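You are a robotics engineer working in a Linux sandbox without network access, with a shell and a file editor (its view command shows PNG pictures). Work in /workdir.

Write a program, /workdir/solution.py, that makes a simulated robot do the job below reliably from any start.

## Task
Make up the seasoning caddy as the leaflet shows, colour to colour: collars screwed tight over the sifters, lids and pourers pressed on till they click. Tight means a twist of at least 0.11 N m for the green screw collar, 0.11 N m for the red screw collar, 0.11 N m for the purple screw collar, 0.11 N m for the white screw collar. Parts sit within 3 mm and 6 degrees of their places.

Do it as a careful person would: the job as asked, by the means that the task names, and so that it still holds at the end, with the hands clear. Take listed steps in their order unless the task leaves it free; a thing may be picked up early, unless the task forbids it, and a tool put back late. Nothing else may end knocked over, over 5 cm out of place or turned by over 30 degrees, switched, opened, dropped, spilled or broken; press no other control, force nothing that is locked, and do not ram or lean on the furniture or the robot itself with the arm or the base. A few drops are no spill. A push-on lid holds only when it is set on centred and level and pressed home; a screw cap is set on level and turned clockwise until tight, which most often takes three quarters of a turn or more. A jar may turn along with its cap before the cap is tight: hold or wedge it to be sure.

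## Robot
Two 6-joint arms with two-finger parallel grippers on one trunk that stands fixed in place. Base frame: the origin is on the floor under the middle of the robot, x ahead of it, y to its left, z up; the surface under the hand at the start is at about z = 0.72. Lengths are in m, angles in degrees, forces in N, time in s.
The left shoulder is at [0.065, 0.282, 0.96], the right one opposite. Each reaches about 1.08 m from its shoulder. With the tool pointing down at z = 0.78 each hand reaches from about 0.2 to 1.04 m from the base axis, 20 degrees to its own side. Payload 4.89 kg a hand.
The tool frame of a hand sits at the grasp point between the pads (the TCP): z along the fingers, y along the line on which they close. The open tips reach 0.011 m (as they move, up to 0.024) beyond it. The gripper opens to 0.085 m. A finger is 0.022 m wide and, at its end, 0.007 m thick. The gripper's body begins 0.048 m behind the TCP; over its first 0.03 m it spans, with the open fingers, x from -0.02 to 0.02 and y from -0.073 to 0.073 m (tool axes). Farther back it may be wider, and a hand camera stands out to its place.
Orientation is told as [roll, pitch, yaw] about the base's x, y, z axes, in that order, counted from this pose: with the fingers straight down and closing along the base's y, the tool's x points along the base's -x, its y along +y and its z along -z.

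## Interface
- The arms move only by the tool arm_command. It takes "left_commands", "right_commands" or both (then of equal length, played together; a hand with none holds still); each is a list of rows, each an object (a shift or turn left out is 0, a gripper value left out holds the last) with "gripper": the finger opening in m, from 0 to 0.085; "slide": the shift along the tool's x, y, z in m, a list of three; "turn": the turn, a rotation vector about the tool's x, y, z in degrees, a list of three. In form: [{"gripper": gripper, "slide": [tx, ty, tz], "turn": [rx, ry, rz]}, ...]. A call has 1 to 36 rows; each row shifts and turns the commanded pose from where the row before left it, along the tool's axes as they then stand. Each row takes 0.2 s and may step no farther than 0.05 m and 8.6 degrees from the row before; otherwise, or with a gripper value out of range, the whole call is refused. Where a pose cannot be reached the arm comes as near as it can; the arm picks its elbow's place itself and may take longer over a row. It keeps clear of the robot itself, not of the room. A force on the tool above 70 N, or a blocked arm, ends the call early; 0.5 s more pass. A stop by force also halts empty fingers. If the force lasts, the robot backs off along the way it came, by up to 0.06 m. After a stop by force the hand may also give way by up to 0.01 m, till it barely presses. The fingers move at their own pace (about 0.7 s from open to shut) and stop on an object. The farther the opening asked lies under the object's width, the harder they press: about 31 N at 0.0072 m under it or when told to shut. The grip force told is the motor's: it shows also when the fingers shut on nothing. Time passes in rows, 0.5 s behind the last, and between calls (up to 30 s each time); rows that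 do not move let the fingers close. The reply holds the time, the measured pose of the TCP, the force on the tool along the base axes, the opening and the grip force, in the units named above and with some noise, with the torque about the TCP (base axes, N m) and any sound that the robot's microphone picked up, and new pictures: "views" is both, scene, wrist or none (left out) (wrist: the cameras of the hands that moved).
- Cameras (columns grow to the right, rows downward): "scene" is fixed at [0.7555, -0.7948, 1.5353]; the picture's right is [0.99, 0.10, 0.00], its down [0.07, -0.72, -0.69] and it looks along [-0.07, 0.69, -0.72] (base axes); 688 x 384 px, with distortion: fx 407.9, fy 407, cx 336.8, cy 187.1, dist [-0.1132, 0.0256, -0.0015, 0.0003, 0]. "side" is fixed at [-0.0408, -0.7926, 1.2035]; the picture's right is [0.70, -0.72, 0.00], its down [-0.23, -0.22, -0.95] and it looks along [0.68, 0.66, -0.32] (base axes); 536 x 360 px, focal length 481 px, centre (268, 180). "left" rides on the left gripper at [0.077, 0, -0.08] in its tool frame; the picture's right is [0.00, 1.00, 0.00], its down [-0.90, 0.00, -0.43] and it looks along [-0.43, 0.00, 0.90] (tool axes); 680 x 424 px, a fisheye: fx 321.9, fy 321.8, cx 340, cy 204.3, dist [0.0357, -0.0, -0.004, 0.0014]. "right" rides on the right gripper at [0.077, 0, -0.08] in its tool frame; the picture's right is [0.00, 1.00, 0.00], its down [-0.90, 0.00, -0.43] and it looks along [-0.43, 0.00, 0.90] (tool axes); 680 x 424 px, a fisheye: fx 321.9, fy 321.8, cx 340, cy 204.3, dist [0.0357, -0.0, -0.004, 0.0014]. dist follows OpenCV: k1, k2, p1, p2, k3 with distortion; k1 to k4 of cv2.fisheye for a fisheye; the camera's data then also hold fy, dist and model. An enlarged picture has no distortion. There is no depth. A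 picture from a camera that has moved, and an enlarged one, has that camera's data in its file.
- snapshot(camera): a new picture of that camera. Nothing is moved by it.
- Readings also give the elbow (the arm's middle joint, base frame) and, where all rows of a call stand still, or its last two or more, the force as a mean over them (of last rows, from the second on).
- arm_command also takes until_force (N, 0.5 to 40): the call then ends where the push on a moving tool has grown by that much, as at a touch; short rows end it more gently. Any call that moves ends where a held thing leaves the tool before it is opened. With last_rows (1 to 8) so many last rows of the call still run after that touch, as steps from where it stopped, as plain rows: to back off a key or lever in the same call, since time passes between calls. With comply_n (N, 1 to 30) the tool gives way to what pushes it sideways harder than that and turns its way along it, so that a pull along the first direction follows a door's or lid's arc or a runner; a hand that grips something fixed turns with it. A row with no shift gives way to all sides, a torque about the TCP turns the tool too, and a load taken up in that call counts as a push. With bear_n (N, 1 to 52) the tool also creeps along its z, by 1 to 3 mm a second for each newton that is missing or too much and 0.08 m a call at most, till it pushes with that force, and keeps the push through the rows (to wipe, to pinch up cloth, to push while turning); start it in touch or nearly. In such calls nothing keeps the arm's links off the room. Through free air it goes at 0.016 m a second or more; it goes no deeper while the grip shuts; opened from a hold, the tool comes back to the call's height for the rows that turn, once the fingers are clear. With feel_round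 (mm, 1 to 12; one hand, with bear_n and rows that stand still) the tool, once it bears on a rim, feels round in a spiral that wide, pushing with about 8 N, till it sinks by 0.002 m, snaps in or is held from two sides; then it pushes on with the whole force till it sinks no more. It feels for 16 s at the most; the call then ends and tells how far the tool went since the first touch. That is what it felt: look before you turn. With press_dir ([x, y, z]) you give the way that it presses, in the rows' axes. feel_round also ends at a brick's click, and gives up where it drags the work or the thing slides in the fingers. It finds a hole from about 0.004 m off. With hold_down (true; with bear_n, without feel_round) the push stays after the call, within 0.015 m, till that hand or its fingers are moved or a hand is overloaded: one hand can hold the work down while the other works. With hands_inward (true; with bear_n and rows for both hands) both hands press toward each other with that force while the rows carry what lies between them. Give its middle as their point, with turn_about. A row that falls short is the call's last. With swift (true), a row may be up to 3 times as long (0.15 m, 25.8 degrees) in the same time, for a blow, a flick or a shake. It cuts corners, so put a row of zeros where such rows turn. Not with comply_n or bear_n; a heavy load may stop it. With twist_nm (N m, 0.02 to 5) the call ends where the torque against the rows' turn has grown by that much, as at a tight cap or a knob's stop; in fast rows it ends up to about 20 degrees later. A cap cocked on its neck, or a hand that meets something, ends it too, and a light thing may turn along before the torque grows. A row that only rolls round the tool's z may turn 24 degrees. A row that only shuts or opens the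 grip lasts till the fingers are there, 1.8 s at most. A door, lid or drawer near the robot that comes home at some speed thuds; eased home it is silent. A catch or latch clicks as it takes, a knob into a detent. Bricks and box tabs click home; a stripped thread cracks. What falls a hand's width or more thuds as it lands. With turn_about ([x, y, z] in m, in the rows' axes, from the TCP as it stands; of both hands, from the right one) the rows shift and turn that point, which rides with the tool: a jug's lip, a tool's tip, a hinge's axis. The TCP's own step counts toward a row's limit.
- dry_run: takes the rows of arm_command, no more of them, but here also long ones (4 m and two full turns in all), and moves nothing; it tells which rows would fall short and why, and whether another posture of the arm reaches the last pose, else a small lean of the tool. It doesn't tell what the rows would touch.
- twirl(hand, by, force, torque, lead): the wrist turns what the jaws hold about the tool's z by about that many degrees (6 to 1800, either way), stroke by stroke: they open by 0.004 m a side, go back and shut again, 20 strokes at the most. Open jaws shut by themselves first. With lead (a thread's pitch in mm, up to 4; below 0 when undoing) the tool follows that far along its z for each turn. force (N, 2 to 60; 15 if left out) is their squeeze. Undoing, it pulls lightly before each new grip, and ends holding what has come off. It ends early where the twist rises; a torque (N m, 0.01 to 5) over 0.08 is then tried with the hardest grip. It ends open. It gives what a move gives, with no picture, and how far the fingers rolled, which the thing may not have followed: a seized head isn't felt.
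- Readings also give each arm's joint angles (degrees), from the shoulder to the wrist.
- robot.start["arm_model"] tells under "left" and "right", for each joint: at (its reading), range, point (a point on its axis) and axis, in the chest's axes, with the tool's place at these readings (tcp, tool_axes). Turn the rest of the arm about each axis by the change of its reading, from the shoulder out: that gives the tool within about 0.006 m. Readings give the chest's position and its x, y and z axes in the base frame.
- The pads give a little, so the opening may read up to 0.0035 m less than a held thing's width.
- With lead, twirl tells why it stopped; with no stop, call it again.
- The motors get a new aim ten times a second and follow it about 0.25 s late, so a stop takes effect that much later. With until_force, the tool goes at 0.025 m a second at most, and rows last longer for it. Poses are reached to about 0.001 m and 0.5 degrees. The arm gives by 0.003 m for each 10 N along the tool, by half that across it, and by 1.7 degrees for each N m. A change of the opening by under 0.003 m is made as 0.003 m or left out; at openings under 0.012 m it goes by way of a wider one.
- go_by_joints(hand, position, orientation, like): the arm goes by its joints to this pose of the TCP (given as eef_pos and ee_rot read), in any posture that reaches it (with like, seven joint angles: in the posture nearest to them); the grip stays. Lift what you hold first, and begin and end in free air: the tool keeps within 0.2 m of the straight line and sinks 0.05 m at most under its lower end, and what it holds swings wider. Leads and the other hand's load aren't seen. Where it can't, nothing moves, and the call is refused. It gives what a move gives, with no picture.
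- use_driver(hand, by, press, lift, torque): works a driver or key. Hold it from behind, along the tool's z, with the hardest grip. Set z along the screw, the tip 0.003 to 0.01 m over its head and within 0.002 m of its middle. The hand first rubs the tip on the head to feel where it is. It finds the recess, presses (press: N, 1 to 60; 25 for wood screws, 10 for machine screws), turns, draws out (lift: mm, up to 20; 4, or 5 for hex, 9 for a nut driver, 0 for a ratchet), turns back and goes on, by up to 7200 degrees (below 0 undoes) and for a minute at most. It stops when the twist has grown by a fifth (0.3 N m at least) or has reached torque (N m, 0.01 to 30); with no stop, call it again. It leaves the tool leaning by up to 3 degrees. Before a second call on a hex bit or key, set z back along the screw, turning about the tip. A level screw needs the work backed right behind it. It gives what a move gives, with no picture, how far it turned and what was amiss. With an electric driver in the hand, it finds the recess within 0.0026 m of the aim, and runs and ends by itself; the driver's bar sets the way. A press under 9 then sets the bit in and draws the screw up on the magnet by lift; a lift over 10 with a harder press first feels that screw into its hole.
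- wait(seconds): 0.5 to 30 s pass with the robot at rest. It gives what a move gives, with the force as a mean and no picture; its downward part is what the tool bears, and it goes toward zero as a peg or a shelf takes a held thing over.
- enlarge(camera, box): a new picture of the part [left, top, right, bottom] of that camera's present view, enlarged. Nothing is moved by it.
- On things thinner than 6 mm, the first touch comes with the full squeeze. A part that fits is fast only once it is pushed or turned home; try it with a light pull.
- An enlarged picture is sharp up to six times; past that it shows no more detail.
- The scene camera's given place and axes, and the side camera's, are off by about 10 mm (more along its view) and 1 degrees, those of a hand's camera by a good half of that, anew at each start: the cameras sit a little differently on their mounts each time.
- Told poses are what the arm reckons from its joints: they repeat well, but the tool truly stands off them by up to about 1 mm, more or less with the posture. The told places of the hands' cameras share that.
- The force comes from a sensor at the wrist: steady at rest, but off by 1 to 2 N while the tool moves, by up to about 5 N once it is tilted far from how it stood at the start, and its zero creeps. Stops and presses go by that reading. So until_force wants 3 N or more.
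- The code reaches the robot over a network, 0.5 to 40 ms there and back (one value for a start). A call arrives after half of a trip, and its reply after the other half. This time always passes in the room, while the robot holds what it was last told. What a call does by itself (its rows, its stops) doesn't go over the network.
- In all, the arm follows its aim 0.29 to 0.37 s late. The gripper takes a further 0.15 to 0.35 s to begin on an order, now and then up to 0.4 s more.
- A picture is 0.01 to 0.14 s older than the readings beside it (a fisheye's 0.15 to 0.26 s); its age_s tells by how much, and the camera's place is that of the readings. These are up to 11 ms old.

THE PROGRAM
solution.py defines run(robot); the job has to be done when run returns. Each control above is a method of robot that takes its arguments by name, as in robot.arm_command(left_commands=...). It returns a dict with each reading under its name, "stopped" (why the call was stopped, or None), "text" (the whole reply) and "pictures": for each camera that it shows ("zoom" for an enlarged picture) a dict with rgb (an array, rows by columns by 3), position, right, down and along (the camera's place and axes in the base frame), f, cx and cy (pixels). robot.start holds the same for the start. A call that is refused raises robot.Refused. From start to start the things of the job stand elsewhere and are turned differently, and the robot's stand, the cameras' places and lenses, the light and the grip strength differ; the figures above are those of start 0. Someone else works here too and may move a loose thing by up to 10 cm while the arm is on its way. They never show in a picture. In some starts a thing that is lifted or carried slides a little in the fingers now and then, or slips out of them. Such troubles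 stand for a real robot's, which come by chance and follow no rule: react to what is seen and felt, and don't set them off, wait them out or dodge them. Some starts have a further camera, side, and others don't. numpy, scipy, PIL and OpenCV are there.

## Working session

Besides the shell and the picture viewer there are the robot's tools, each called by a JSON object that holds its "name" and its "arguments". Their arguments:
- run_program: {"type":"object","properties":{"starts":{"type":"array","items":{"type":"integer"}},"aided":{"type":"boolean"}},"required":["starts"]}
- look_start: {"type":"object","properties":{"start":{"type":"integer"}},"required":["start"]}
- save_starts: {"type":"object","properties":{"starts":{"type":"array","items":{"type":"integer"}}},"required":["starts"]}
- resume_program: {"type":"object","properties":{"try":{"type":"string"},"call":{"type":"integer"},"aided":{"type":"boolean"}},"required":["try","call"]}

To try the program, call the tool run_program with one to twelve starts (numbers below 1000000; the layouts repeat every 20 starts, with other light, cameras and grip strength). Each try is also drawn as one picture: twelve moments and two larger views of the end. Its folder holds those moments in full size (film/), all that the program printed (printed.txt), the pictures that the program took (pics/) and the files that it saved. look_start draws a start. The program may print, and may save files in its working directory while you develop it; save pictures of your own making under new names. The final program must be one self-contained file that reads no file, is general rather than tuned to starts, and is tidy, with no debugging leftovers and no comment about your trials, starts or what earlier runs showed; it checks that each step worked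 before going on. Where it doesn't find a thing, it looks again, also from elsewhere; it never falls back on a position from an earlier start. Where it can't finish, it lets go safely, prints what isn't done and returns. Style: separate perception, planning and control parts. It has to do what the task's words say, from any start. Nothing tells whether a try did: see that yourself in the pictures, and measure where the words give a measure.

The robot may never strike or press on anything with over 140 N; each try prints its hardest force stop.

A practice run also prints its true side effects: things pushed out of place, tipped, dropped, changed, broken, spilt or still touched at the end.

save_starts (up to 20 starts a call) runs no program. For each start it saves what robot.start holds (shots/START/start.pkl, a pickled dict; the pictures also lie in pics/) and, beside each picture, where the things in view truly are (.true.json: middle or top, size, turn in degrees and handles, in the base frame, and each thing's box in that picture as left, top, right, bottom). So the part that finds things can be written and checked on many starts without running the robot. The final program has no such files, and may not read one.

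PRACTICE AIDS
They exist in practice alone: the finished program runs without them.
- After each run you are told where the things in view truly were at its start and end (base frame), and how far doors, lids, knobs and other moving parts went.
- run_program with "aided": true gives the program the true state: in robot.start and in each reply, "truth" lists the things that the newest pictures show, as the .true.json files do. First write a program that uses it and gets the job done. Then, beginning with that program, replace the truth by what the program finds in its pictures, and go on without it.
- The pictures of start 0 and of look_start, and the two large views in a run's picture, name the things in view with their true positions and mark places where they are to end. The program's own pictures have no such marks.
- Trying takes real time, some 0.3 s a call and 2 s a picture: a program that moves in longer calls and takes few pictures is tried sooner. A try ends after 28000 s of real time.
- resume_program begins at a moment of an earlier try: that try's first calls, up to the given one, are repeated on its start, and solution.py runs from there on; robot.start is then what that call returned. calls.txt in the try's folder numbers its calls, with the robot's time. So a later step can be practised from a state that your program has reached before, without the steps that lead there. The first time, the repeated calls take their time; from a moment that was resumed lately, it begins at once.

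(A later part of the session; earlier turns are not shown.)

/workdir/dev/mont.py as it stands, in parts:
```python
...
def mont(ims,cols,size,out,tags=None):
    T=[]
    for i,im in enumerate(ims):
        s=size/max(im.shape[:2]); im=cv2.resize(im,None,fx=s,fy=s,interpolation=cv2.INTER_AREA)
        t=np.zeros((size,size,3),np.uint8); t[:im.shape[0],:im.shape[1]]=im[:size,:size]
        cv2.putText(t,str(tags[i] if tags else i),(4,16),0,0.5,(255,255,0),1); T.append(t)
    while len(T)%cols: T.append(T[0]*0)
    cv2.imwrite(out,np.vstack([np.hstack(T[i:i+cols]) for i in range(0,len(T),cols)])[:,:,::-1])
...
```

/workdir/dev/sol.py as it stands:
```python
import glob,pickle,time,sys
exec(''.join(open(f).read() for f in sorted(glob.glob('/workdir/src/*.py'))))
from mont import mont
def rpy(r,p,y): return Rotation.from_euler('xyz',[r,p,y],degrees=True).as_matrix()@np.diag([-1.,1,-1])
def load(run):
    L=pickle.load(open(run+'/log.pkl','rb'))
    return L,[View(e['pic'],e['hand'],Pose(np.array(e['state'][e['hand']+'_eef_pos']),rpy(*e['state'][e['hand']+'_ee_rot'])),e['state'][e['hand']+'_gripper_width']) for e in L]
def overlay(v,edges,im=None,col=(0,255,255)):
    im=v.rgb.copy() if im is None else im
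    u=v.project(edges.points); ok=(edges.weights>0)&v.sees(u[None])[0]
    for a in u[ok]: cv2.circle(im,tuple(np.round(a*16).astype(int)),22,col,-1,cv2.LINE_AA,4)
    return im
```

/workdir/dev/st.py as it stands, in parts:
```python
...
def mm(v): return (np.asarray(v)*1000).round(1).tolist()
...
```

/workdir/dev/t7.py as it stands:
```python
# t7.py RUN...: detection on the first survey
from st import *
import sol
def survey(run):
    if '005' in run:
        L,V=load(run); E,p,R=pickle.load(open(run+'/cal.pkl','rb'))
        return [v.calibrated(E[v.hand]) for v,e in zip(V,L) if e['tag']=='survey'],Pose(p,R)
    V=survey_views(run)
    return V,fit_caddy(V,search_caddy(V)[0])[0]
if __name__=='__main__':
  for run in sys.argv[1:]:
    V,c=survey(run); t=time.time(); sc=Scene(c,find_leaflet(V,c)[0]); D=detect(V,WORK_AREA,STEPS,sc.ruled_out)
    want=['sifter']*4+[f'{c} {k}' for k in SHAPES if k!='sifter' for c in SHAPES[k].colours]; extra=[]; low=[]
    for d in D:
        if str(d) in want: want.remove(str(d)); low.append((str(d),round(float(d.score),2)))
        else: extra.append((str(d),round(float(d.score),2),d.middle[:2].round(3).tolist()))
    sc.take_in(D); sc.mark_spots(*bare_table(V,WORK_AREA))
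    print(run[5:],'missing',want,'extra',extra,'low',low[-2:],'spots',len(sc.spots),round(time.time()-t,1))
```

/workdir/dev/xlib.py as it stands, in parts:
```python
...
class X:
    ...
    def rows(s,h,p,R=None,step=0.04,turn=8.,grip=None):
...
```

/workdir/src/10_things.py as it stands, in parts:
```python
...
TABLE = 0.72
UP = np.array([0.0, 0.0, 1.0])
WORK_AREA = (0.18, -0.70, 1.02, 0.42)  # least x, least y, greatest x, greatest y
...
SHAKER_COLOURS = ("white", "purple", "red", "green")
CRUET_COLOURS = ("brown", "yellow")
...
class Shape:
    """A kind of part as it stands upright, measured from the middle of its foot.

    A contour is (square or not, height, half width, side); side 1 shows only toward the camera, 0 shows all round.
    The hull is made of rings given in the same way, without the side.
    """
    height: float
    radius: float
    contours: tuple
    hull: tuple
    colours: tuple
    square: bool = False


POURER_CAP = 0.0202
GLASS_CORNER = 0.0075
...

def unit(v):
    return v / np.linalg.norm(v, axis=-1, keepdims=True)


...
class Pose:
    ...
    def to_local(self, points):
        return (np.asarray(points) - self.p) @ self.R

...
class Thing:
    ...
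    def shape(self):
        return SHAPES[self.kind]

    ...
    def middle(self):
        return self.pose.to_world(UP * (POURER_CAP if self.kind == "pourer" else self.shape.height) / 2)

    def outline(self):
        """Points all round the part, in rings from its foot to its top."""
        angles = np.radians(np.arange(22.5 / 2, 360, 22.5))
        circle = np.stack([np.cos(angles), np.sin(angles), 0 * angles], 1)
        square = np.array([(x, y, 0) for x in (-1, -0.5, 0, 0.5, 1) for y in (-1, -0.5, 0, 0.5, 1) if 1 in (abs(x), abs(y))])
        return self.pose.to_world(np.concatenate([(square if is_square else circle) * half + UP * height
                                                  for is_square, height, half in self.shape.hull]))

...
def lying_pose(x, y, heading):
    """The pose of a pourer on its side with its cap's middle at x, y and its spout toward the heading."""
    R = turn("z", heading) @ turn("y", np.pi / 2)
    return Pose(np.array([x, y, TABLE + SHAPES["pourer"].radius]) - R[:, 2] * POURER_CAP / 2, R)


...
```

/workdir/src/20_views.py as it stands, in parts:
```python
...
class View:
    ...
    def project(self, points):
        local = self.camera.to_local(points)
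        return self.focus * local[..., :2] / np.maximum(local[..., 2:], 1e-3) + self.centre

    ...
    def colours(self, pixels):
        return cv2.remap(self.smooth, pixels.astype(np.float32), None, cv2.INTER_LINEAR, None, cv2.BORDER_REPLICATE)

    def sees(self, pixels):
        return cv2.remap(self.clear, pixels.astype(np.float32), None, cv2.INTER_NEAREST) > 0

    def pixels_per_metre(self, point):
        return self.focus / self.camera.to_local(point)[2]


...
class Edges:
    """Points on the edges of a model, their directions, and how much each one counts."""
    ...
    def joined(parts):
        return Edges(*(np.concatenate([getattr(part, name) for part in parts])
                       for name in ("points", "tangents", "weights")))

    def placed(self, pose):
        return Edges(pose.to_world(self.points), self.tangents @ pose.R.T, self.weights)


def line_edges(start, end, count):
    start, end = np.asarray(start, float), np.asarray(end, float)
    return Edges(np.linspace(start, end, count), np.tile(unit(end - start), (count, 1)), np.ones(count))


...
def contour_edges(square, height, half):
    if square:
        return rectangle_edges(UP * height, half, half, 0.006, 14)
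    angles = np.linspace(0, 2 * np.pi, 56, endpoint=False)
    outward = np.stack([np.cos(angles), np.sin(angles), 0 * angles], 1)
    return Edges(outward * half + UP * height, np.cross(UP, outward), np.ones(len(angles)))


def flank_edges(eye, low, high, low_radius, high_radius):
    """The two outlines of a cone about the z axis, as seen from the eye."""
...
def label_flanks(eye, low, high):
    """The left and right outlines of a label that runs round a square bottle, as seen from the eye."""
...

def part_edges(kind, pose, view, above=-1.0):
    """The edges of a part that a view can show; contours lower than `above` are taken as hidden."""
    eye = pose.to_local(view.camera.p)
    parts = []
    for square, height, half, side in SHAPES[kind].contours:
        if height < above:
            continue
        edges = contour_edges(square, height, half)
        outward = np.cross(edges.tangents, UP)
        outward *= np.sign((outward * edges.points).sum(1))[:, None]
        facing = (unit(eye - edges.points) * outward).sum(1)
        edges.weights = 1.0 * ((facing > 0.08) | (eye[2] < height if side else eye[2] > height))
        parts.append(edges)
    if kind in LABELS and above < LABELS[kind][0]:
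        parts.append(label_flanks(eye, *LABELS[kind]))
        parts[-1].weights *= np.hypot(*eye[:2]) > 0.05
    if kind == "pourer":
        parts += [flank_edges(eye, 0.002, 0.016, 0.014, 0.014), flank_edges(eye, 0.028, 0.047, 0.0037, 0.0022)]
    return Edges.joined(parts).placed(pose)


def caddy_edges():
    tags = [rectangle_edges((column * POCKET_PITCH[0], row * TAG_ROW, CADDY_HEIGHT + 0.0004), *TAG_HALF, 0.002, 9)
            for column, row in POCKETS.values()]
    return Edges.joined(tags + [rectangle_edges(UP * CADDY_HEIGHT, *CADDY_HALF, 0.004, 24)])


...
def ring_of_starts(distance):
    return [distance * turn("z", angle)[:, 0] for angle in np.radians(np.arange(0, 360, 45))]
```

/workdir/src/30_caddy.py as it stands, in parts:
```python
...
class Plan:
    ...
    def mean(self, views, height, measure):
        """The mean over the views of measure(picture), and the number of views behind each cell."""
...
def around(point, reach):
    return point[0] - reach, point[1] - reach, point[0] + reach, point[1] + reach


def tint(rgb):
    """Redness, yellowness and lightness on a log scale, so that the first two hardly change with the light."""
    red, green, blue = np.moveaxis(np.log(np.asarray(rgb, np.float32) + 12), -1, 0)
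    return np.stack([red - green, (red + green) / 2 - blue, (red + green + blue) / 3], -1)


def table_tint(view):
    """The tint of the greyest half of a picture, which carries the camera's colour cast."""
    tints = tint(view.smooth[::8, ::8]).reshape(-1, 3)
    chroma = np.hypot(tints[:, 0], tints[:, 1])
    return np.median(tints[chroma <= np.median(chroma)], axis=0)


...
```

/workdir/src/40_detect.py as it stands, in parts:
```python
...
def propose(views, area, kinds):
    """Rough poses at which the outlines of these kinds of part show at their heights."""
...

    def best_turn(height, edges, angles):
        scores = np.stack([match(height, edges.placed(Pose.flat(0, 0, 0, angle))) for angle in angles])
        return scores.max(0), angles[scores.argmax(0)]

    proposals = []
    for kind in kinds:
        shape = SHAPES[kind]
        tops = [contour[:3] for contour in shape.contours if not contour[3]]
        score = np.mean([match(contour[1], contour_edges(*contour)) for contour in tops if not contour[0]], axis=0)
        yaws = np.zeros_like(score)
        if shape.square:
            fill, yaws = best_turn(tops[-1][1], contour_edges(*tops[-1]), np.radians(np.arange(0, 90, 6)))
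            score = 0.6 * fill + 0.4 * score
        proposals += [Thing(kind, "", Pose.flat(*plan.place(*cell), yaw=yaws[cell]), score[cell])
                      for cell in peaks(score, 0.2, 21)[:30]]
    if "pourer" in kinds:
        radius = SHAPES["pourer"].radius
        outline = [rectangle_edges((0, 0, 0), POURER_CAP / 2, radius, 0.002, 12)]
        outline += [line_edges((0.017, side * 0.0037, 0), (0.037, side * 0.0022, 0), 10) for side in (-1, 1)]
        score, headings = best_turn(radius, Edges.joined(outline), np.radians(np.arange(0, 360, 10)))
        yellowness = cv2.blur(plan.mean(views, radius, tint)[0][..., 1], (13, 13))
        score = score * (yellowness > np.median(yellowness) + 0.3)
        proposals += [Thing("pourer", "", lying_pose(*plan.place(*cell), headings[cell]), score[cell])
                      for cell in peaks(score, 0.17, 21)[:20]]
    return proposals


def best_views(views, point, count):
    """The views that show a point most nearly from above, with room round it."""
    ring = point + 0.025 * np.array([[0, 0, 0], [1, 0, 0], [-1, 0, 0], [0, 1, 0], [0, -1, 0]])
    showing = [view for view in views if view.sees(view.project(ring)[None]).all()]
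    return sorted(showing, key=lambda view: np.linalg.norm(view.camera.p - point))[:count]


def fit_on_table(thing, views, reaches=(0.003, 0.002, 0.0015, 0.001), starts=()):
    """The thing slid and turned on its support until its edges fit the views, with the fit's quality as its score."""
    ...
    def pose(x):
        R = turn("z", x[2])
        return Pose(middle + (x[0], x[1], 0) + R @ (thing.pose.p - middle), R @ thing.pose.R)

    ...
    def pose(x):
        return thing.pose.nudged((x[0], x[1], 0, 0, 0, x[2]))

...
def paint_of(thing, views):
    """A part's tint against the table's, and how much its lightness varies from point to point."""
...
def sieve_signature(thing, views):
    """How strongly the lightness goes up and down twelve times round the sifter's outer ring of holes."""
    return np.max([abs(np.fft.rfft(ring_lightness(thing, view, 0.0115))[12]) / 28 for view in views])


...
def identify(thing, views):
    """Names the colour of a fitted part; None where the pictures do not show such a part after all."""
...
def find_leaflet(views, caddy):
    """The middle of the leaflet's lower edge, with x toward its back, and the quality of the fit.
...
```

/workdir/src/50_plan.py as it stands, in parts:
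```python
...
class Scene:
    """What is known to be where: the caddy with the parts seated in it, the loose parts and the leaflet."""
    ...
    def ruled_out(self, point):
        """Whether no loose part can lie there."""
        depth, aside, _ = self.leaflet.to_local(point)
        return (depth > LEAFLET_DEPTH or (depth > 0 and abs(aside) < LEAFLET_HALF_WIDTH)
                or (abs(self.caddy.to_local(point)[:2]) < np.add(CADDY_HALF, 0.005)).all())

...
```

View /workdir/v/a.png

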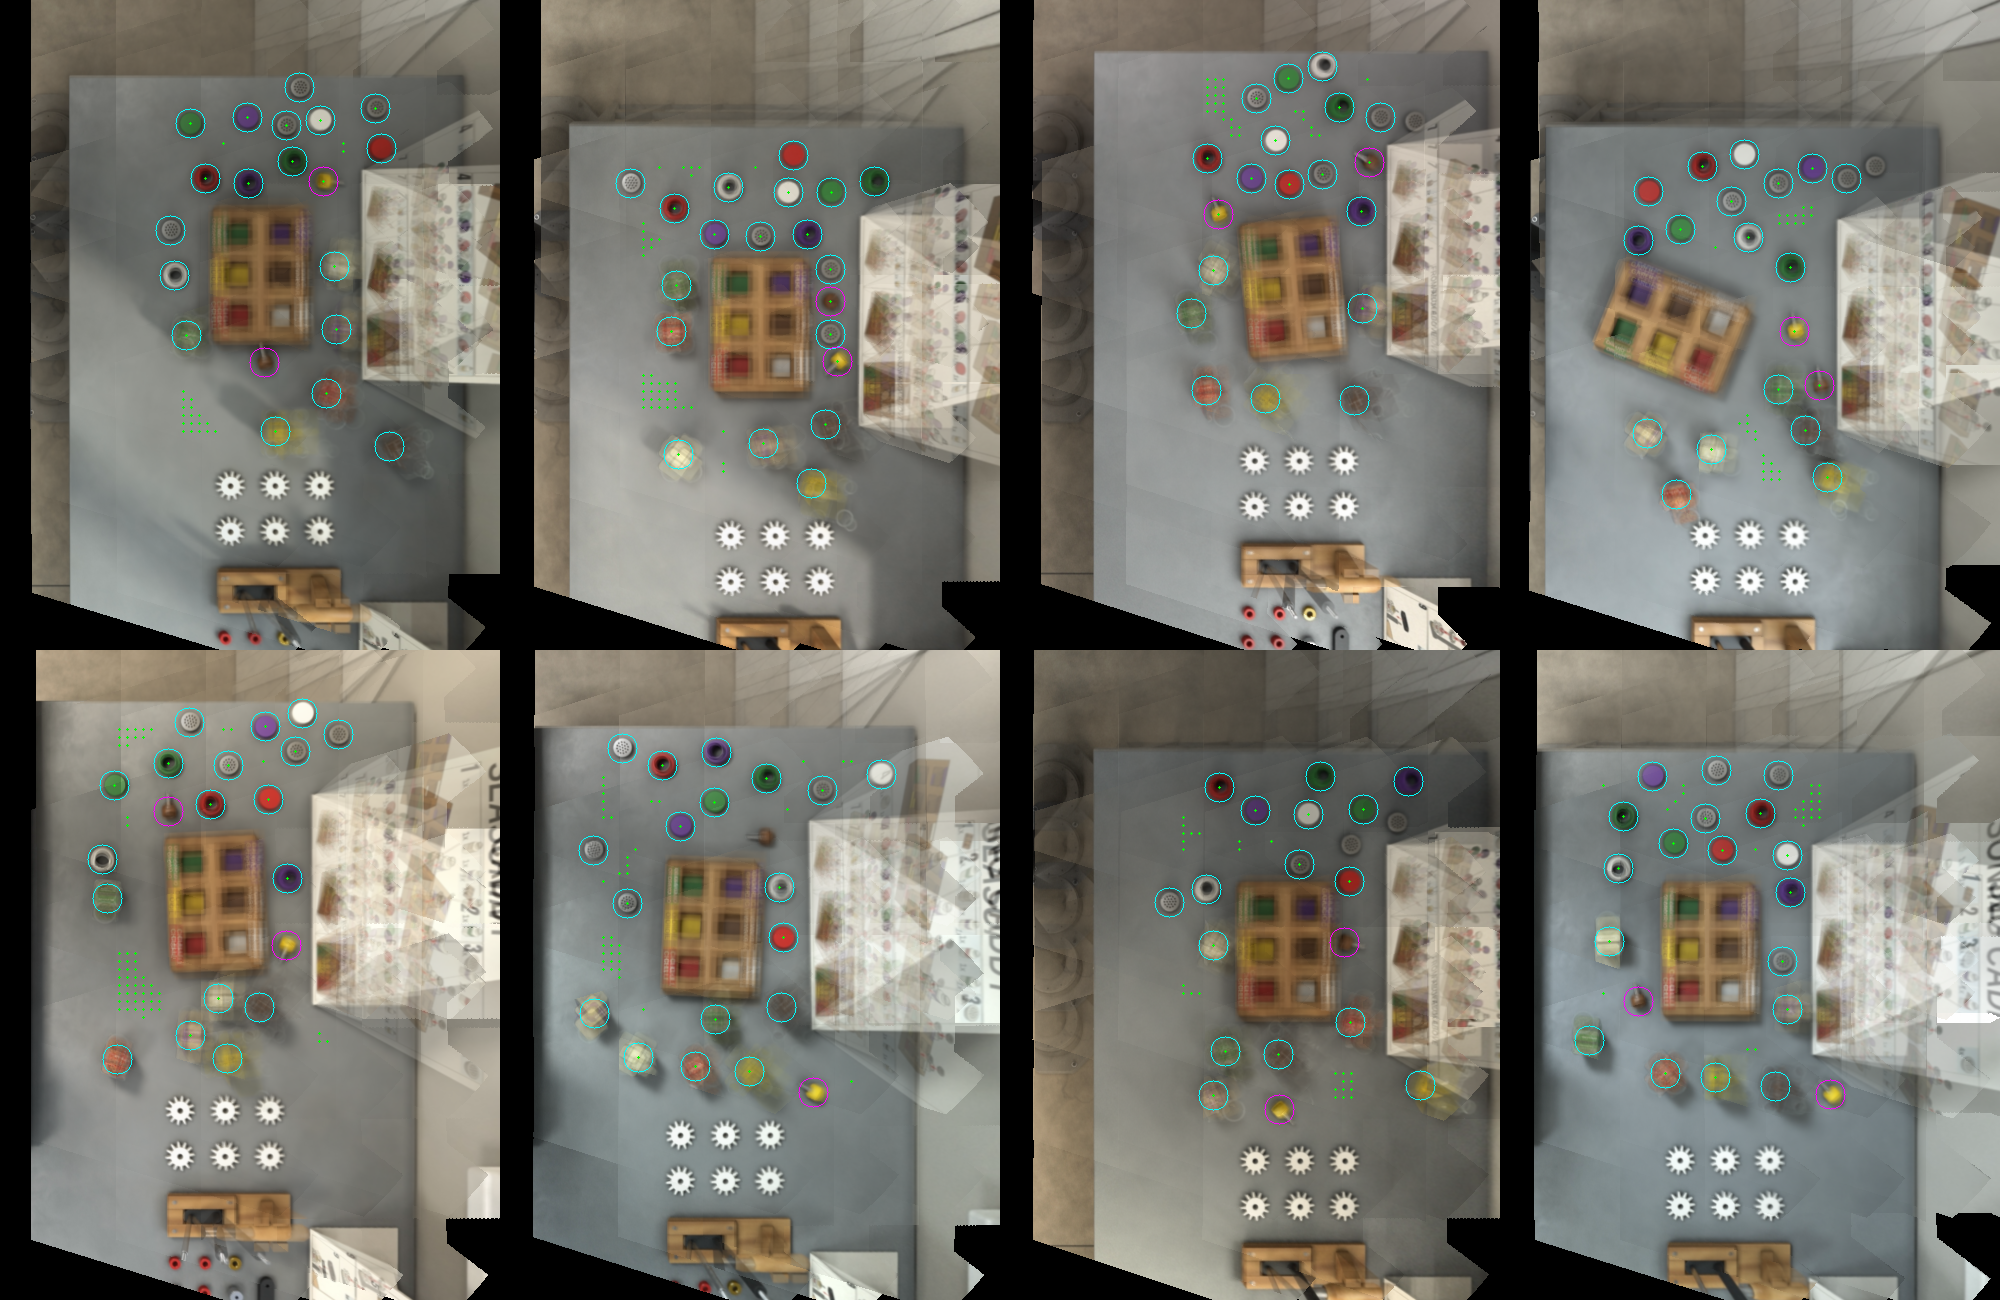

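```bash
cd /workdir && python3 - <<'EOF'
s=open('src/10_things.py').read()
s=s.replace('''    A contour is (square or not, height, half width, side); side 1 shows only toward the camera, 0 shows all round.
    The hull is made of rings given in the same way, without the side.
''','''    A contour is (square or not, height, half width, where it shows): all round a top, only on the side toward the
    camera, or only as part of the outline. The hull is made of rings given by the first three of these.
''')
a=s.index('POURER_CAP = '); b=s.index('def unit')
s=s[:a]+'''TOP, NEAR, OUTLINE = range(3)
POURER_CAP = 0.0204
GLASS_CORNER = 0.0075
LABELS = {"jar": (0.035, 0.055), "cruet": (0.038, 0.058)}
SHAPES = {
    "jar": Shape(0.086, 0.024,
                 ((False, 0.086, 0.0159, TOP), (False, 0.086, 0.0189, TOP), (True, 0.0618, 0.0217, TOP),
                  (True, 0.0561, 0.024, NEAR), (True, 0.034, 0.024, NEAR), (True, 0.0015, 0.024, NEAR)),
                 ((True, 0, 0.024), (True, 0.033, 0.024), (True, 0.066, 0.024), (False, 0.086, 0.0195)),
                 SHAKER_COLOURS, True),
    "cruet": Shape(0.126, 0.024,
                   ((False, 0.126, 0.0075, TOP), (False, 0.1254, 0.0102, TOP), (False, 0.1118, 0.0135, TOP),
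                    (True, 0.0795, 0.0217, TOP), (True, 0.0596, 0.024, NEAR), (True, 0.0375, 0.024, NEAR),
                    (True, 0.0012, 0.024, NEAR)),
                   ((True, 0, 0.024), (True, 0.045, 0.024), (True, 0.089, 0.024), (False, 0.126, 0.011)),
                   CRUET_COLOURS, True),
    "sifter": Shape(0.011, 0.019, ((False, 0.0105, 0.01865, TOP),),
                    ((False, 0, 0.0148), (False, 0.008, 0.0194), (False, 0.011, 0.0194)), ("grey",)),
    "collar": Shape(0.022, 0.0235,
                    ((False, 0.022, 0.0145, TOP), (False, 0.022, 0.01735, TOP), (False, 0.0159, 0.02295, TOP),
                     (False, 0.0, 0.0232, NEAR)),
                    ((False, 0, 0.024), (False, 0.016, 0.024), (False, 0.022, 0.0185)), SHAKER_COLOURS),
    "lid": Shape(0.011, 0.0215, ((False, 0.0109, 0.02055, TOP), (False, -0.0004, 0.0214, NEAR)),
                 ((False, 0, 0.022), (False, 0.011, 0.022)), SHAKER_COLOURS),
    "pourer": Shape(0.0485, 0.014,
                    ((False, 0.0485, 0.0015, TOP), (False, 0.0485, 0.0024, OUTLINE), (False, POURER_CAP, 0.006, NEAR),
                     (False, POURER_CAP, 0.012, TOP), (False, 0.0177, 0.0141, OUTLINE), (False, 0.0002, 0.0141, NEAR)),
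                    ((False, 0, 0.0145), (False, POURER_CAP, 0.0145), (False, 0.0485, 0.003)), CRUET_COLOURS),
}


'''+s[b:]
open('src/10_things.py','w').write(s)

s=open('src/20_views.py').read()
a=s.index('def part_edges'); b=s.index('def caddy_edges')
s=s[:a]+'''def showing(where, facing, from_above):
    """Which points of a contour show, by how squarely the part's side faces the camera there."""
    if where == OUTLINE:
        return (facing < -0.08) & (facing > -0.7) if from_above else facing > 0.08
    return (facing > 0.08) | (from_above == (where == TOP))


def part_edges(kind, pose, view, above=-1.0):
    """The edges of a part that a view can show; contours lower than `above` are taken as hidden."""
    eye = pose.to_local(view.camera.p)
    parts = []
    for square, height, half, where in SHAPES[kind].contours:
        if height < above:
            continue
        edges = contour_edges(square, height, half)
        outward = np.cross(edges.tangents, UP)
        outward *= np.sign((outward * edges.points).sum(1))[:, None]
        edges.weights = 1.0 * showing(where, (unit(eye - edges.points) * outward).sum(1), eye[2] > height)
        if half < 0.007:
            edges.weights *= np.sqrt(half / 0.014) * (eye[2] > 0.06) * (half * view.pixels_per_metre(pose.p) > 5)
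        parts.append(edges)
    if kind in LABELS and above < LABELS[kind][0]:
        parts.append(label_flanks(eye, *LABELS[kind]))
        parts[-1].weights *= np.hypot(*eye[:2]) > 0.05
    if kind == "pourer":
        parts += [flank_edges(eye, 0.002, 0.016, 0.0141, 0.0141), flank_edges(eye, 0.032, 0.047, 0.0038, 0.0025)]
    return Edges.joined(parts).placed(pose)


'''+s[b:]
open('src/20_views.py','w').write(s)

s=open('src/40_detect.py').read()
s=s.replace("tops = [contour[:3] for contour in shape.contours if not contour[3]]","tops = [contour[:3] for contour in shape.contours if contour[3] != NEAR and contour[2] > 0.007]")
s=s.replace("showing = [view for view in views if view.sees(view.project(ring)[None]).all()]\n    return sorted(showing,","seeing = [view for view in views if view.sees(view.project(ring)[None]).all()]\n    return sorted(seeing,")
s=s.replace("showing","seeing")
s=s.replace("line_edges((0.017, side * 0.0037, 0), (0.037, side * 0.0022, 0), 10)","line_edges((0.017, side * 0.0042, 0), (0.037, side * 0.0025, 0), 10)")
open('src/40_detect.py','w').write(s)
EOF
cat > dev/t8.py <<'EOF'
# t8.py RUN x y kind: why is a thing not detected
from t7 import *
ims=[]
for spec in sys.argv[1:]:
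    run,x,y,kind=spec.split(','); V,c=survey('runs/'+run); p=np.array([float(x),float(y),TABLE+.01])
    G=[g for g in propose(V,around(p,.08),[kind]) if np.hypot(*(g.middle-p)[:2])<.02]
    S=best_views(V,p,5); print(spec,len(S),[round(float(v.pixels_per_metre(p))) for v in S])
    t=None
    for g in sorted(G,key=lambda g:g.score):
        t=fit_on_table(g,S); print('  ',round(float(g.score),2),mm(g.middle),g.lying,'fit',round(t.score,2),mm(t.middle),identify(t,S),np.round(paint_of(t,S)[0],2),round(sieve_signature(t,S),3),[round(fit_on_table(t,[v]).score,2) for v in S])
    for v in (S+S+S+S+S)[:5]:
        u=v.project(p).astype(int); im=v.rgb if t is None else overlay(v,part_edges(t.kind,t.pose,v)) if v is S[-1] else v.rgb
        ims.append(cv2.getRectSubPix(im,(130,130),tuple(map(float,u))))
mont(ims,10,190,'v/a.png',None)
EOF
PYTHONPATH=$PYTHONPATH:dev python3 dev/t8.py 022_start5,0.929,0.207,sifter 022_start7,0.849,0.117,sifter 022_start13,0.802,0.061,sifter 022_start13,0.894,0.105,sifter 022_start11,0.63,0.078,pourer 022_start0,0.631,-0.275,pourer 022_start9,0.437,0.127,pourer 022_start13,0.79,-0.135,pourer
```

```text
022_start5,0.929,0.207,sifter 3 [929, 930, 962]
   0.53 [929.0, 206.0, 725.5] False fit 0.86 [928.9, 206.2, 725.5] None [ 0.03  0.05 -0.07] 0.09 [np.float64(0.98), np.float64(0.95), np.float64(0.68)]
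022_start7,0.849,0.117,sifter 5 [1022, 1030, 999, 878, 885]
   0.67 [849.0, 117.0, 725.5] False fit 0.92 [849.5, 116.9, 725.5] None [ 0.03  0.06 -0.06] 0.086 [np.float64(0.99), np.float64(0.99), np.float64(0.97), np.float64(0.96), np.float64(0.98)]
022_start13,0.802,0.061,sifter 5 [1039, 1047, 1039, 892, 898]
   0.6 [801.0, 60.0, 725.5] False fit 0.71 [801.1, 60.1, 725.5] None [ 0.03  0.05 -0.01] 0.087 [np.float64(0.98), np.float64(0.99), np.float64(0.97), np.float64(0.98), np.float64(0.82)]
022_start13,0.894,0.105,sifter 4 [954, 954, 961, 829]
   0.63 [893.0, 104.0, 725.5] False fit 0.83 [893.4, 104.7, 725.5] None [0.03 0.05 0.01] 0.066 [np.float64(0.98), np.float64(0.98), np.float64(0.98), np.float64(0.96)]
022_start11,0.63,0.078,pourer 5 [1261, 1052, 1273, 1061, 1258]
   0.25 [632.0, 76.0, 730.2] False fit 0.24 [631.9, 77.0, 730.2] None [ 0.06  0.07 -0.75] 0.029 [np.float64(0.46), np.float64(0.4), np.float64(0.26), np.float64(0.31), np.float64(0.25)]
   0.26 [631.0, 71.0, 734.0] True fit 0.28 [630.5, 70.0, 734.0] brown [ 0.25  0.33 -0.61] 0.03 [np.float64(0.29), np.float64(0.4), np.float64(0.34), np.float64(0.38), np.float64(0.35)]
022_start0,0.631,-0.275,pourer 5 [1244, 1039, 1243, 1038, 1247]
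   0.22 [629.0, -278.0, 730.2] False fit 0.28 [628.9, -277.1, 730.2] None [ 0.13  0.16 -0.69] 0.033 [np.float64(0.38), np.float64(0.33), np.float64(0.32), np.float64(0.44), np.float64(0.48)]
   0.28 [629.0, -281.0, 734.0] True fit 0.29 [629.6, -278.3, 734.0] brown [ 0.29  0.39 -0.47] 0.019 [np.float64(0.5), np.float64(0.64), np.float64(0.63), np.float64(0.77), np.float64(0.49)]
022_start9,0.437,0.127,pourer 5 [1318, 1089, 1320, 1093, 1283]
   0.24 [437.0, 126.0, 730.2] False fit 0.28 [437.1, 126.9, 730.2] None [ 0.14  0.16 -0.73] 0.018 [np.float64(0.36), np.float64(0.4), np.float64(0.3), np.float64(0.32), np.float64(0.41)]
   0.28 [437.0, 123.0, 734.0] True fit 0.42 [437.1, 126.4, 734.0] brown [ 0.31  0.42 -0.45] 0.021 [np.float64(0.61), np.float64(0.52), np.float64(0.61), np.float64(0.67), np.float64(0.66)]
022_start13,0.79,-0.135,pourer 5 [1056, 1062, 1051, 904, 906]
   0.23 [788.0, -136.0, 730.2] False fit 0.33 [788.2, -135.9, 730.2] None [ 0.18  0.22 -0.81] 0.005 [np.float64(0.33), np.float64(0.38), np.float64(0.3), np.float64(0.45), np.float64(0.45)]
   0.28 [791.0, -138.0, 734.0] True fit 0.52 [788.8, -135.8, 734.0] brown [ 0.31  0.43 -0.44] 0.01 [np.float64(0.73), np.float64(0.57), np.float64(0.67), np.float64(0.67), np.float64(0.69)]
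```

View /workdir/v/a.png

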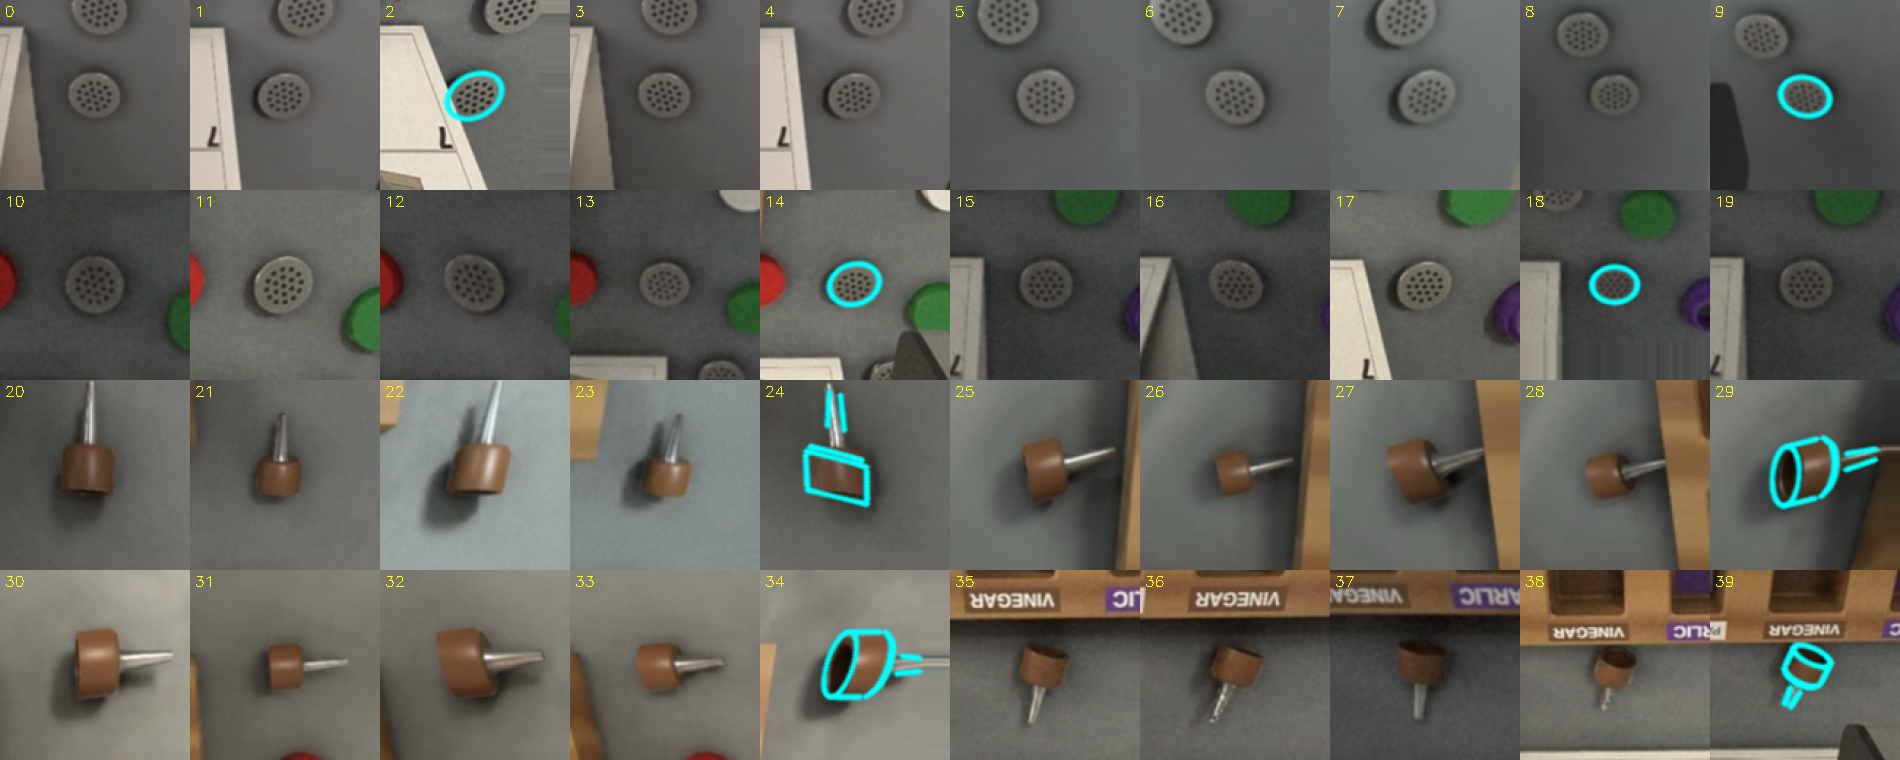

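```bash
cd /workdir && cat > dev/t9.py <<'EOF'
from t7 import *
for spec in sys.argv[1:]:
    run,x,y,h=spec.split(','); V,c=survey('runs/'+run); p=np.array([float(x),float(y),TABLE+.014])
    S=best_views(V,p,5); print(spec)
    for v in S:
        best=max((fit_on_table(Thing('pourer','',lying_pose(p[0]+dx,p[1]+dy,np.radians(float(h)))),[v]) for dx in (-.004,0,.004) for dy in (-.004,0,.004)),key=lambda t:t.score)
        print('   ',V.index(v),v.hand,mm(best.middle),round(np.degrees(np.arctan2(best.pose.R[1,2],best.pose.R[0,2]))),round(best.score,2), mm(v.camera.p-p))
EOF
PYTHONPATH=$PYTHONPATH:dev python3 dev/t9.py 022_start11,0.63,0.078,190 022_start0,0.631,-0.275,100 022_start9,0.437,0.127,90; grep -m3 "table brown pourer" runs/022_start11/trace.txt
```

```text
022_start11,0.63,0.078,190
    3 left [629.2, 73.6, 734.0] -176 0.42 [54.1, 17.2, 427.9]
    4 left [628.2, 74.0, 734.0] -176 0.53 [-115.5, 17.3, 427.9]
    14 right [630.2, 76.8, 734.0] -175 0.4 [50.9, -178.5, 421.8]
    13 right [628.7, 76.6, 734.0] -175 0.49 [-119.3, -178.6, 421.4]
    2 left [630.4, 73.0, 734.0] -175 0.37 [54.2, 207.5, 427.9]
022_start0,0.631,-0.275,100
    9 right [629.0, -275.7, 734.0] 103 0.5 [45.9, -22.0, 430.4]
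    10 right [627.9, -275.8, 734.0] 103 0.65 [-123.9, -22.7, 430.2]
    14 right [629.6, -276.3, 734.0] 104 0.62 [46.5, 177.9, 430.1]
    13 right [629.4, -275.5, 734.0] 104 0.79 [-123.3, 177.7, 430.2]
    8 right [629.3, -276.4, 734.0] 100 0.5 [46.4, -222.4, 430.2]
022_start9,0.437,0.127,90
    4 left [437.0, 126.9, 734.0] 93 0.6 [78.3, -40.4, 422.1]
    5 left [436.7, 126.8, 734.0] 93 0.52 [-91.6, -40.0, 422.3]
    1 left [437.0, 125.8, 734.0] 93 0.62 [78.5, 149.5, 422.1]
    0 left [436.6, 126.4, 734.0] 92 0.68 [-91.5, 149.8, 422.3]
    13 right [438.7, 126.6, 734.0] 96 0.69 [73.2, -228.0, 428.3]
 pic 56 table brown pourer [638.4, 76.1, 734.0] d [-0.4, 2.7] 0.0 q 0.61
 pic 57 table brown pourer [638.9, 76.1, 734.0] d [0.4, 0.0] 0.6 q 0.54
 pic 60 table brown pourer [375.9, 62.2, 734.2] d [-1.6, 2.0] -0.4 q 0.64
```

```bash
cd /workdir && cat > dev/t10.py <<'EOF'
from t7 import *
import glob
def surround(thing,views):
    paint=paint_of(thing,views)[0]; out=[]
    for v in views:
        u=v.project(thing.middle+contour_edges(False,0,0.026).points)[None]
        t=tint(v.colours(u))[0]-table_tint(v); out.append(np.mean(np.linalg.norm((t-paint)[:,:2],axis=1)<0.45*np.hypot(*paint[:2])))
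    return min(out)
for run in sorted(glob.glob('runs/022_*')):
    V,c=survey(run); sc=Scene(c,find_leaflet(V,c)[0]); rows=[]; sig={}
    for g in propose(V,WORK_AREA,['pourer','sifter','lid','collar']):
        S=best_views(V,g.middle,5)
        if not S or sc.ruled_out(g.middle): continue
        t=fit_on_table(g,S)
        if g.kind=='pourer':
            col=identify(t,S)
            if col:
                t=fit_on_table(g,S,starts=ring_of_starts(.004))
                rows.append(f"   {col} {'l' if t.lying else 's'} {t.middle[:2].round(3)} g {g.score:.2f} joint {t.score:.2f} single {np.median([fit_on_table(t,[v],(.002,.0015,.001)).score for v in S[:3]]):.2f} sur {surround(t,S):.2f} chroma {np.hypot(*paint_of(t,S)[0][:2]):.2f}")
        elif t.score>.35 and np.hypot(*paint_of(t,S)[0][:2])<.17: sig.setdefault(g.kind,[]).append((round(float(sieve_signature(t,S)),2),round(float(t.score+g.score),1)))
    print(run, {k:sorted(v) for k,v in sig.items()}); print('\n'.join(rows))
EOF
PYTHONPATH=$PYTHONPATH:dev python3 dev/t10.py
```

```text
runs/022_start0 {'sifter': [(0.0, 0.9), (0.0, 1.0), (0.0, 1.1), (0.0, 1.2), (0.0, 1.2), (0.01, 0.8), (0.15, 1.5), (0.23, 1.6), (0.28, 1.5), (0.29, 1.4)], 'lid': [(0.0, 1.3), (0.02, 0.8), (0.06, 0.9), (0.06, 0.9), (0.07, 0.9), (0.09, 0.8)], 'collar': [(0.01, 1.0)]}
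   brown s [0.514 0.093] g 0.49 joint 0.31 single 0.33 sur 0.00 chroma 1.25
   yellow s [0.746 0.087] g 0.35 joint 0.26 single 0.30 sur 0.00 chroma 0.60
   brown s [0.862 0.146] g 0.21 joint 0.16 single 0.21 sur 0.21 chroma 1.24
   yellow l [0.747 0.087] g 0.34 joint 0.65 single 0.68 sur 0.00 chroma 1.25
   brown l [ 0.629 -0.276] g 0.28 joint 0.55 single 0.62 sur 0.00 chroma 0.52
   brown l [ 0.765 -0.696] g 0.20 joint 0.36 single 0.38 sur 0.41 chroma 0.47
   brown l [ 0.681 -0.703] g 0.19 joint 0.35 single 0.37 sur 0.71 chroma 0.58
   brown l [ 0.547 -0.694] g 0.17 joint 0.28 single 0.28 sur 0.16 chroma 0.38
runs/022_start11 {'sifter': [(0.0, 0.9), (0.0, 0.9), (0.0, 0.9), (0.0, 0.9), (0.0, 0.9), (0.0, 1.0), (0.01, 0.8), (0.18, 1.3), (0.19, 1.2), (0.23, 1.5), (0.26, 1.0)], 'lid': [(0.02, 0.8), (0.02, 0.9), (0.03, 0.8), (0.05, 0.9), (0.09, 1.0)], 'collar': [(0.01, 1.0), (0.02, 0.6)]}
   yellow s [ 0.729 -0.436] g 0.34 joint 0.32 single 0.28 sur 0.00 chroma 0.62
   yellow l [ 0.726 -0.434] g 0.36 joint 0.63 single 0.68 sur 0.00 chroma 1.21
   brown l [0.629 0.076] g 0.26 joint 0.37 single 0.51 sur 0.00 chroma 0.47
   brown l [ 0.444 -0.69 ] g 0.21 joint 0.28 single 0.30 sur 0.04 chroma 0.32
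   brown l [ 0.58  -0.699] g 0.20 joint 0.30 single 0.30 sur 0.64 chroma 0.58
   brown l [ 0.666 -0.697] g 0.18 joint 0.36 single 0.36 sur 0.41 chroma 0.54
runs/022_start13 {'sifter': [(0.0, 0.7), (0.0, 1.2), (0.0, 1.2), (0.0, 1.2), (0.0, 1.2), (0.0, 1.2), (0.0, 1.3), (0.01, 0.8), (0.07, 1.5), (0.09, 1.3), (0.13, 1.0), (0.15, 1.2)], 'lid': [(0.0, 1.2), (0.02, 0.8), (0.04, 0.8), (0.05, 0.8)], 'collar': [(0.01, 0.9)]}
   brown s [0.539 0.174] g 0.49 joint 0.26 single 0.35 sur 0.00 chroma 1.19
   yellow s [ 0.66 -0.47] g 0.28 joint 0.36 single 0.35 sur 0.00 chroma 0.70
   yellow l [ 0.659 -0.469] g 0.32 joint 0.65 single 0.64 sur 0.00 chroma 1.00
   brown l [ 0.789 -0.136] g 0.28 joint 0.52 single 0.68 sur 0.00 chroma 0.53
runs/022_start16 {'sifter': [(0.0, 0.9), (0.0, 0.9), (0.0, 0.9), (0.0, 1.0), (0.0, 1.0), (0.0, 1.0), (0.02, 0.9), (0.15, 1.3), (0.21, 1.5), (0.23, 1.6), (0.33, 1.7)], 'lid': [(0.0, 0.8), (0.0, 1.2), (0.05, 0.8), (0.05, 0.9), (0.06, 0.9), (0.1, 0.9)], 'collar': [(0.01, 1.2)]}
   brown s [0.623 0.122] g 0.51 joint 0.31 single 0.32 sur 0.00 chroma 1.24
   yellow s [ 0.764 -0.44 ] g 0.34 joint 0.31 single 0.40 sur 0.00 chroma 0.69
   yellow l [ 0.761 -0.438] g 0.34 joint 0.62 single 0.65 sur 0.00 chroma 1.14
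   brown l [ 0.376 -0.252] g 0.28 joint 0.53 single 0.64 sur 0.00 chroma 0.53
runs/022_start2 {'sifter': [(0.0, 1.0), (0.0, 1.1), (0.01, 0.8), (0.15, 1.5), (0.16, 1.3), (0.16, 1.6), (0.26, 1.4)], 'lid': [(0.0, 1.3), (0.04, 0.8), (0.05, 0.9), (0.06, 0.8)], 'collar': [(0.01, 1.1)]}
   brown s [ 0.761 -0.153] g 0.36 joint 0.67 single 0.63 sur 0.00 chroma 0.42
   yellow s [ 0.779 -0.275] g 0.33 joint 0.30 single 0.34 sur 0.00 chroma 0.57
   yellow l [ 0.776 -0.274] g 0.39 joint 0.66 single 0.70 sur 0.00 chroma 1.14
runs/022_start5 {'sifter': [(0.0, 1.0), (0.0, 1.1), (0.01, 0.9), (0.09, 1.4), (0.09, 1.4), (0.19, 1.5), (0.26, 1.6)], 'lid': [(0.0, 1.3), (0.01, 0.8), (0.02, 0.8), (0.03, 0.8), (0.04, 0.9), (0.09, 0.9)], 'collar': [(0.01, 1.1)]}
   brown s [0.516 0.131] g 0.50 joint 0.33 single 0.41 sur 0.00 chroma 1.24
   yellow s [0.538 0.021] g 0.30 joint 0.23 single 0.31 sur 0.00 chroma 0.46
   brown s [ 0.685 -0.677] g 0.29 joint 0.28 single 0.28 sur 0.71 chroma 0.46
   brown s [ 0.596 -0.655] g 0.24 joint 0.30 single 0.29 sur 0.45 chroma 0.55
   brown s [ 0.707 -0.679] g 0.24 joint 0.28 single 0.30 sur 0.64 chroma 0.44
   brown s [ 0.707 -0.656] g 0.23 joint 0.27 single 0.28 sur 0.64 chroma 0.47
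   brown s [ 0.659 -0.681] g 0.22 joint 0.27 single 0.28 sur 0.54 chroma 0.37
   brown s [ 0.78  -0.658] g 0.21 joint 0.28 single 0.30 sur 0.77 chroma 0.54
   brown s [ 0.809 -0.649] g 0.20 joint 0.26 single 0.27 sur 0.23 chroma 0.40
   brown s [ 0.596 -0.684] g 0.20 joint 0.21 single 0.23 sur 0.46 chroma 0.51
   yellow l [0.537 0.022] g 0.41 joint 0.63 single 0.73 sur 0.00 chroma 1.22
   brown l [ 0.708 -0.682] g 0.28 joint 0.36 single 0.42 sur 0.57 chroma 0.47
   brown l [ 0.813 -0.654] g 0.26 joint 0.40 single 0.42 sur 0.20 chroma 0.40
   brown l [ 0.729 -0.653] g 0.25 joint 0.33 single 0.35 sur 0.70 chroma 0.53
   brown l [ 0.714 -0.651] g 0.24 joint 0.32 single 0.34 sur 0.70 chroma 0.49
   brown l [ 0.779 -0.661] g 0.23 joint 0.28 single 0.32 sur 0.88 chroma 0.62
   brown l [ 0.601 -0.683] g 0.23 joint 0.38 single 0.43 sur 0.52 chroma 0.47
   brown l [ 0.596 -0.652] g 0.22 joint 0.30 single 0.36 sur 0.43 chroma 0.47
   brown l [ 0.601 -0.685] g 0.21 joint 0.35 single 0.43 sur 0.54 chroma 0.47
   brown l [ 0.671 -0.657] g 0.19 joint 0.21 single 0.26 sur 0.46 chroma 0.48
   brown l [ 0.754 -0.654] g 0.19 joint 0.38 single 0.36 sur 0.73 chroma 0.56
   brown l [ 0.62  -0.657] g 0.19 joint 0.27 single 0.32 sur 0.59 chroma 0.47
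   brown l [ 0.688 -0.657] g 0.18 joint 0.30 single 0.31 sur 0.52 chroma 0.45
   brown l [ 0.776 -0.683] g 0.18 joint 0.38 single 0.40 sur 1.00 chroma 0.67
   brown l [ 0.652 -0.656] g 0.18 joint 0.20 single 0.21 sur 0.43 chroma 0.48
   brown l [ 0.671 -0.645] g 0.18 joint 0.23 single 0.27 sur 0.50 chroma 0.45
runs/022_start7 {'sifter': [(0.0, 0.9), (0.09, 1.6), (0.11, 1.6), (0.19, 1.5), (0.29, 1.5)], 'lid': [(0.0, 1.3), (0.01, 0.8), (0.02, 0.8), (0.03, 0.9), (0.04, 0.8), (0.06, 0.8), (0.08, 0.9)], 'collar': [(0.01, 1.0)]}
   brown s [0.508 0.117] g 0.55 joint 0.28 single 0.32 sur 0.00 chroma 1.22
   yellow s [ 0.69  -0.213] g 0.31 joint 0.28 single 0.30 sur 0.00 chroma 0.42
   yellow l [ 0.689 -0.212] g 0.36 joint 0.55 single 0.60 sur 0.00 chroma 1.13
   brown l [ 0.739 -0.321] g 0.35 joint 0.62 single 0.63 sur 0.00 chroma 0.51
runs/022_start9 {'sifter': [(0.01, 0.6), (0.01, 0.9), (0.15, 1.6), (0.19, 1.5), (0.19, 1.6), (0.32, 1.6)], 'lid': [(0.0, 1.2), (0.01, 0.9), (0.04, 0.9), (0.05, 0.8), (0.08, 0.8), (0.09, 0.9)], 'collar': [(0.0, 1.1)]}
   brown s [0.522 0.14 ] g 0.51 joint 0.29 single 0.37 sur 0.00 chroma 1.30
   yellow s [ 0.674 -0.14 ] g 0.30 joint 0.23 single 0.29 sur 0.00 chroma 0.55
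   brown s [ 0.558 -0.682] g 0.29 joint 0.24 single 0.26 sur 0.64 chroma 0.58
   brown s [ 0.559 -0.655] g 0.27 joint 0.33 single 0.34 sur 0.64 chroma 0.61
   brown s [ 0.535 -0.676] g 0.24 joint 0.24 single 0.25 sur 0.71 chroma 0.55
   brown s [ 0.445 -0.652] g 0.21 joint 0.23 single 0.25 sur 0.43 chroma 0.44
   yellow l [ 0.673 -0.141] g 0.33 joint 0.56 single 0.68 sur 0.00 chroma 1.15
   brown l [ 0.445 -0.655] g 0.31 joint 0.26 single 0.30 sur 0.45 chroma 0.55
   brown l [0.437 0.127] g 0.28 joint 0.49 single 0.60 sur 0.00 chroma 0.53
   brown l [ 0.559 -0.681] g 0.28 joint 0.34 single 0.40 sur 0.61 chroma 0.56
   brown l [ 0.448 -0.672] g 0.27 joint 0.31 single 0.35 sur 0.55 chroma 0.55
   brown l [ 0.664 -0.653] g 0.26 joint 0.32 single 0.39 sur 0.46 chroma 0.54
   brown l [ 0.606 -0.653] g 0.24 joint 0.31 single 0.33 sur 0.71 chroma 0.60
   brown l [ 0.562 -0.651] g 0.24 joint 0.32 single 0.34 sur 0.70 chroma 0.56
   brown l [ 0.564 -0.663] g 0.22 joint 0.25 single 0.28 sur 0.91 chroma 0.57
   brown l [ 0.483 -0.652] g 0.21 joint 0.28 single 0.32 sur 0.50 chroma 0.57
   brown l [ 0.582 -0.652] g 0.20 joint 0.30 single 0.37 sur 0.68 chroma 0.61
   brown l [ 0.633 -0.659] g 0.19 joint 0.21 single 0.29 sur 0.80 chroma 0.66
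   brown l [ 0.527 -0.657] g 0.19 joint 0.29 single 0.33 sur 0.50 chroma 0.57
   brown l [ 0.548 -0.656] g 0.18 joint 0.31 single 0.32 sur 0.61 chroma 0.56
```

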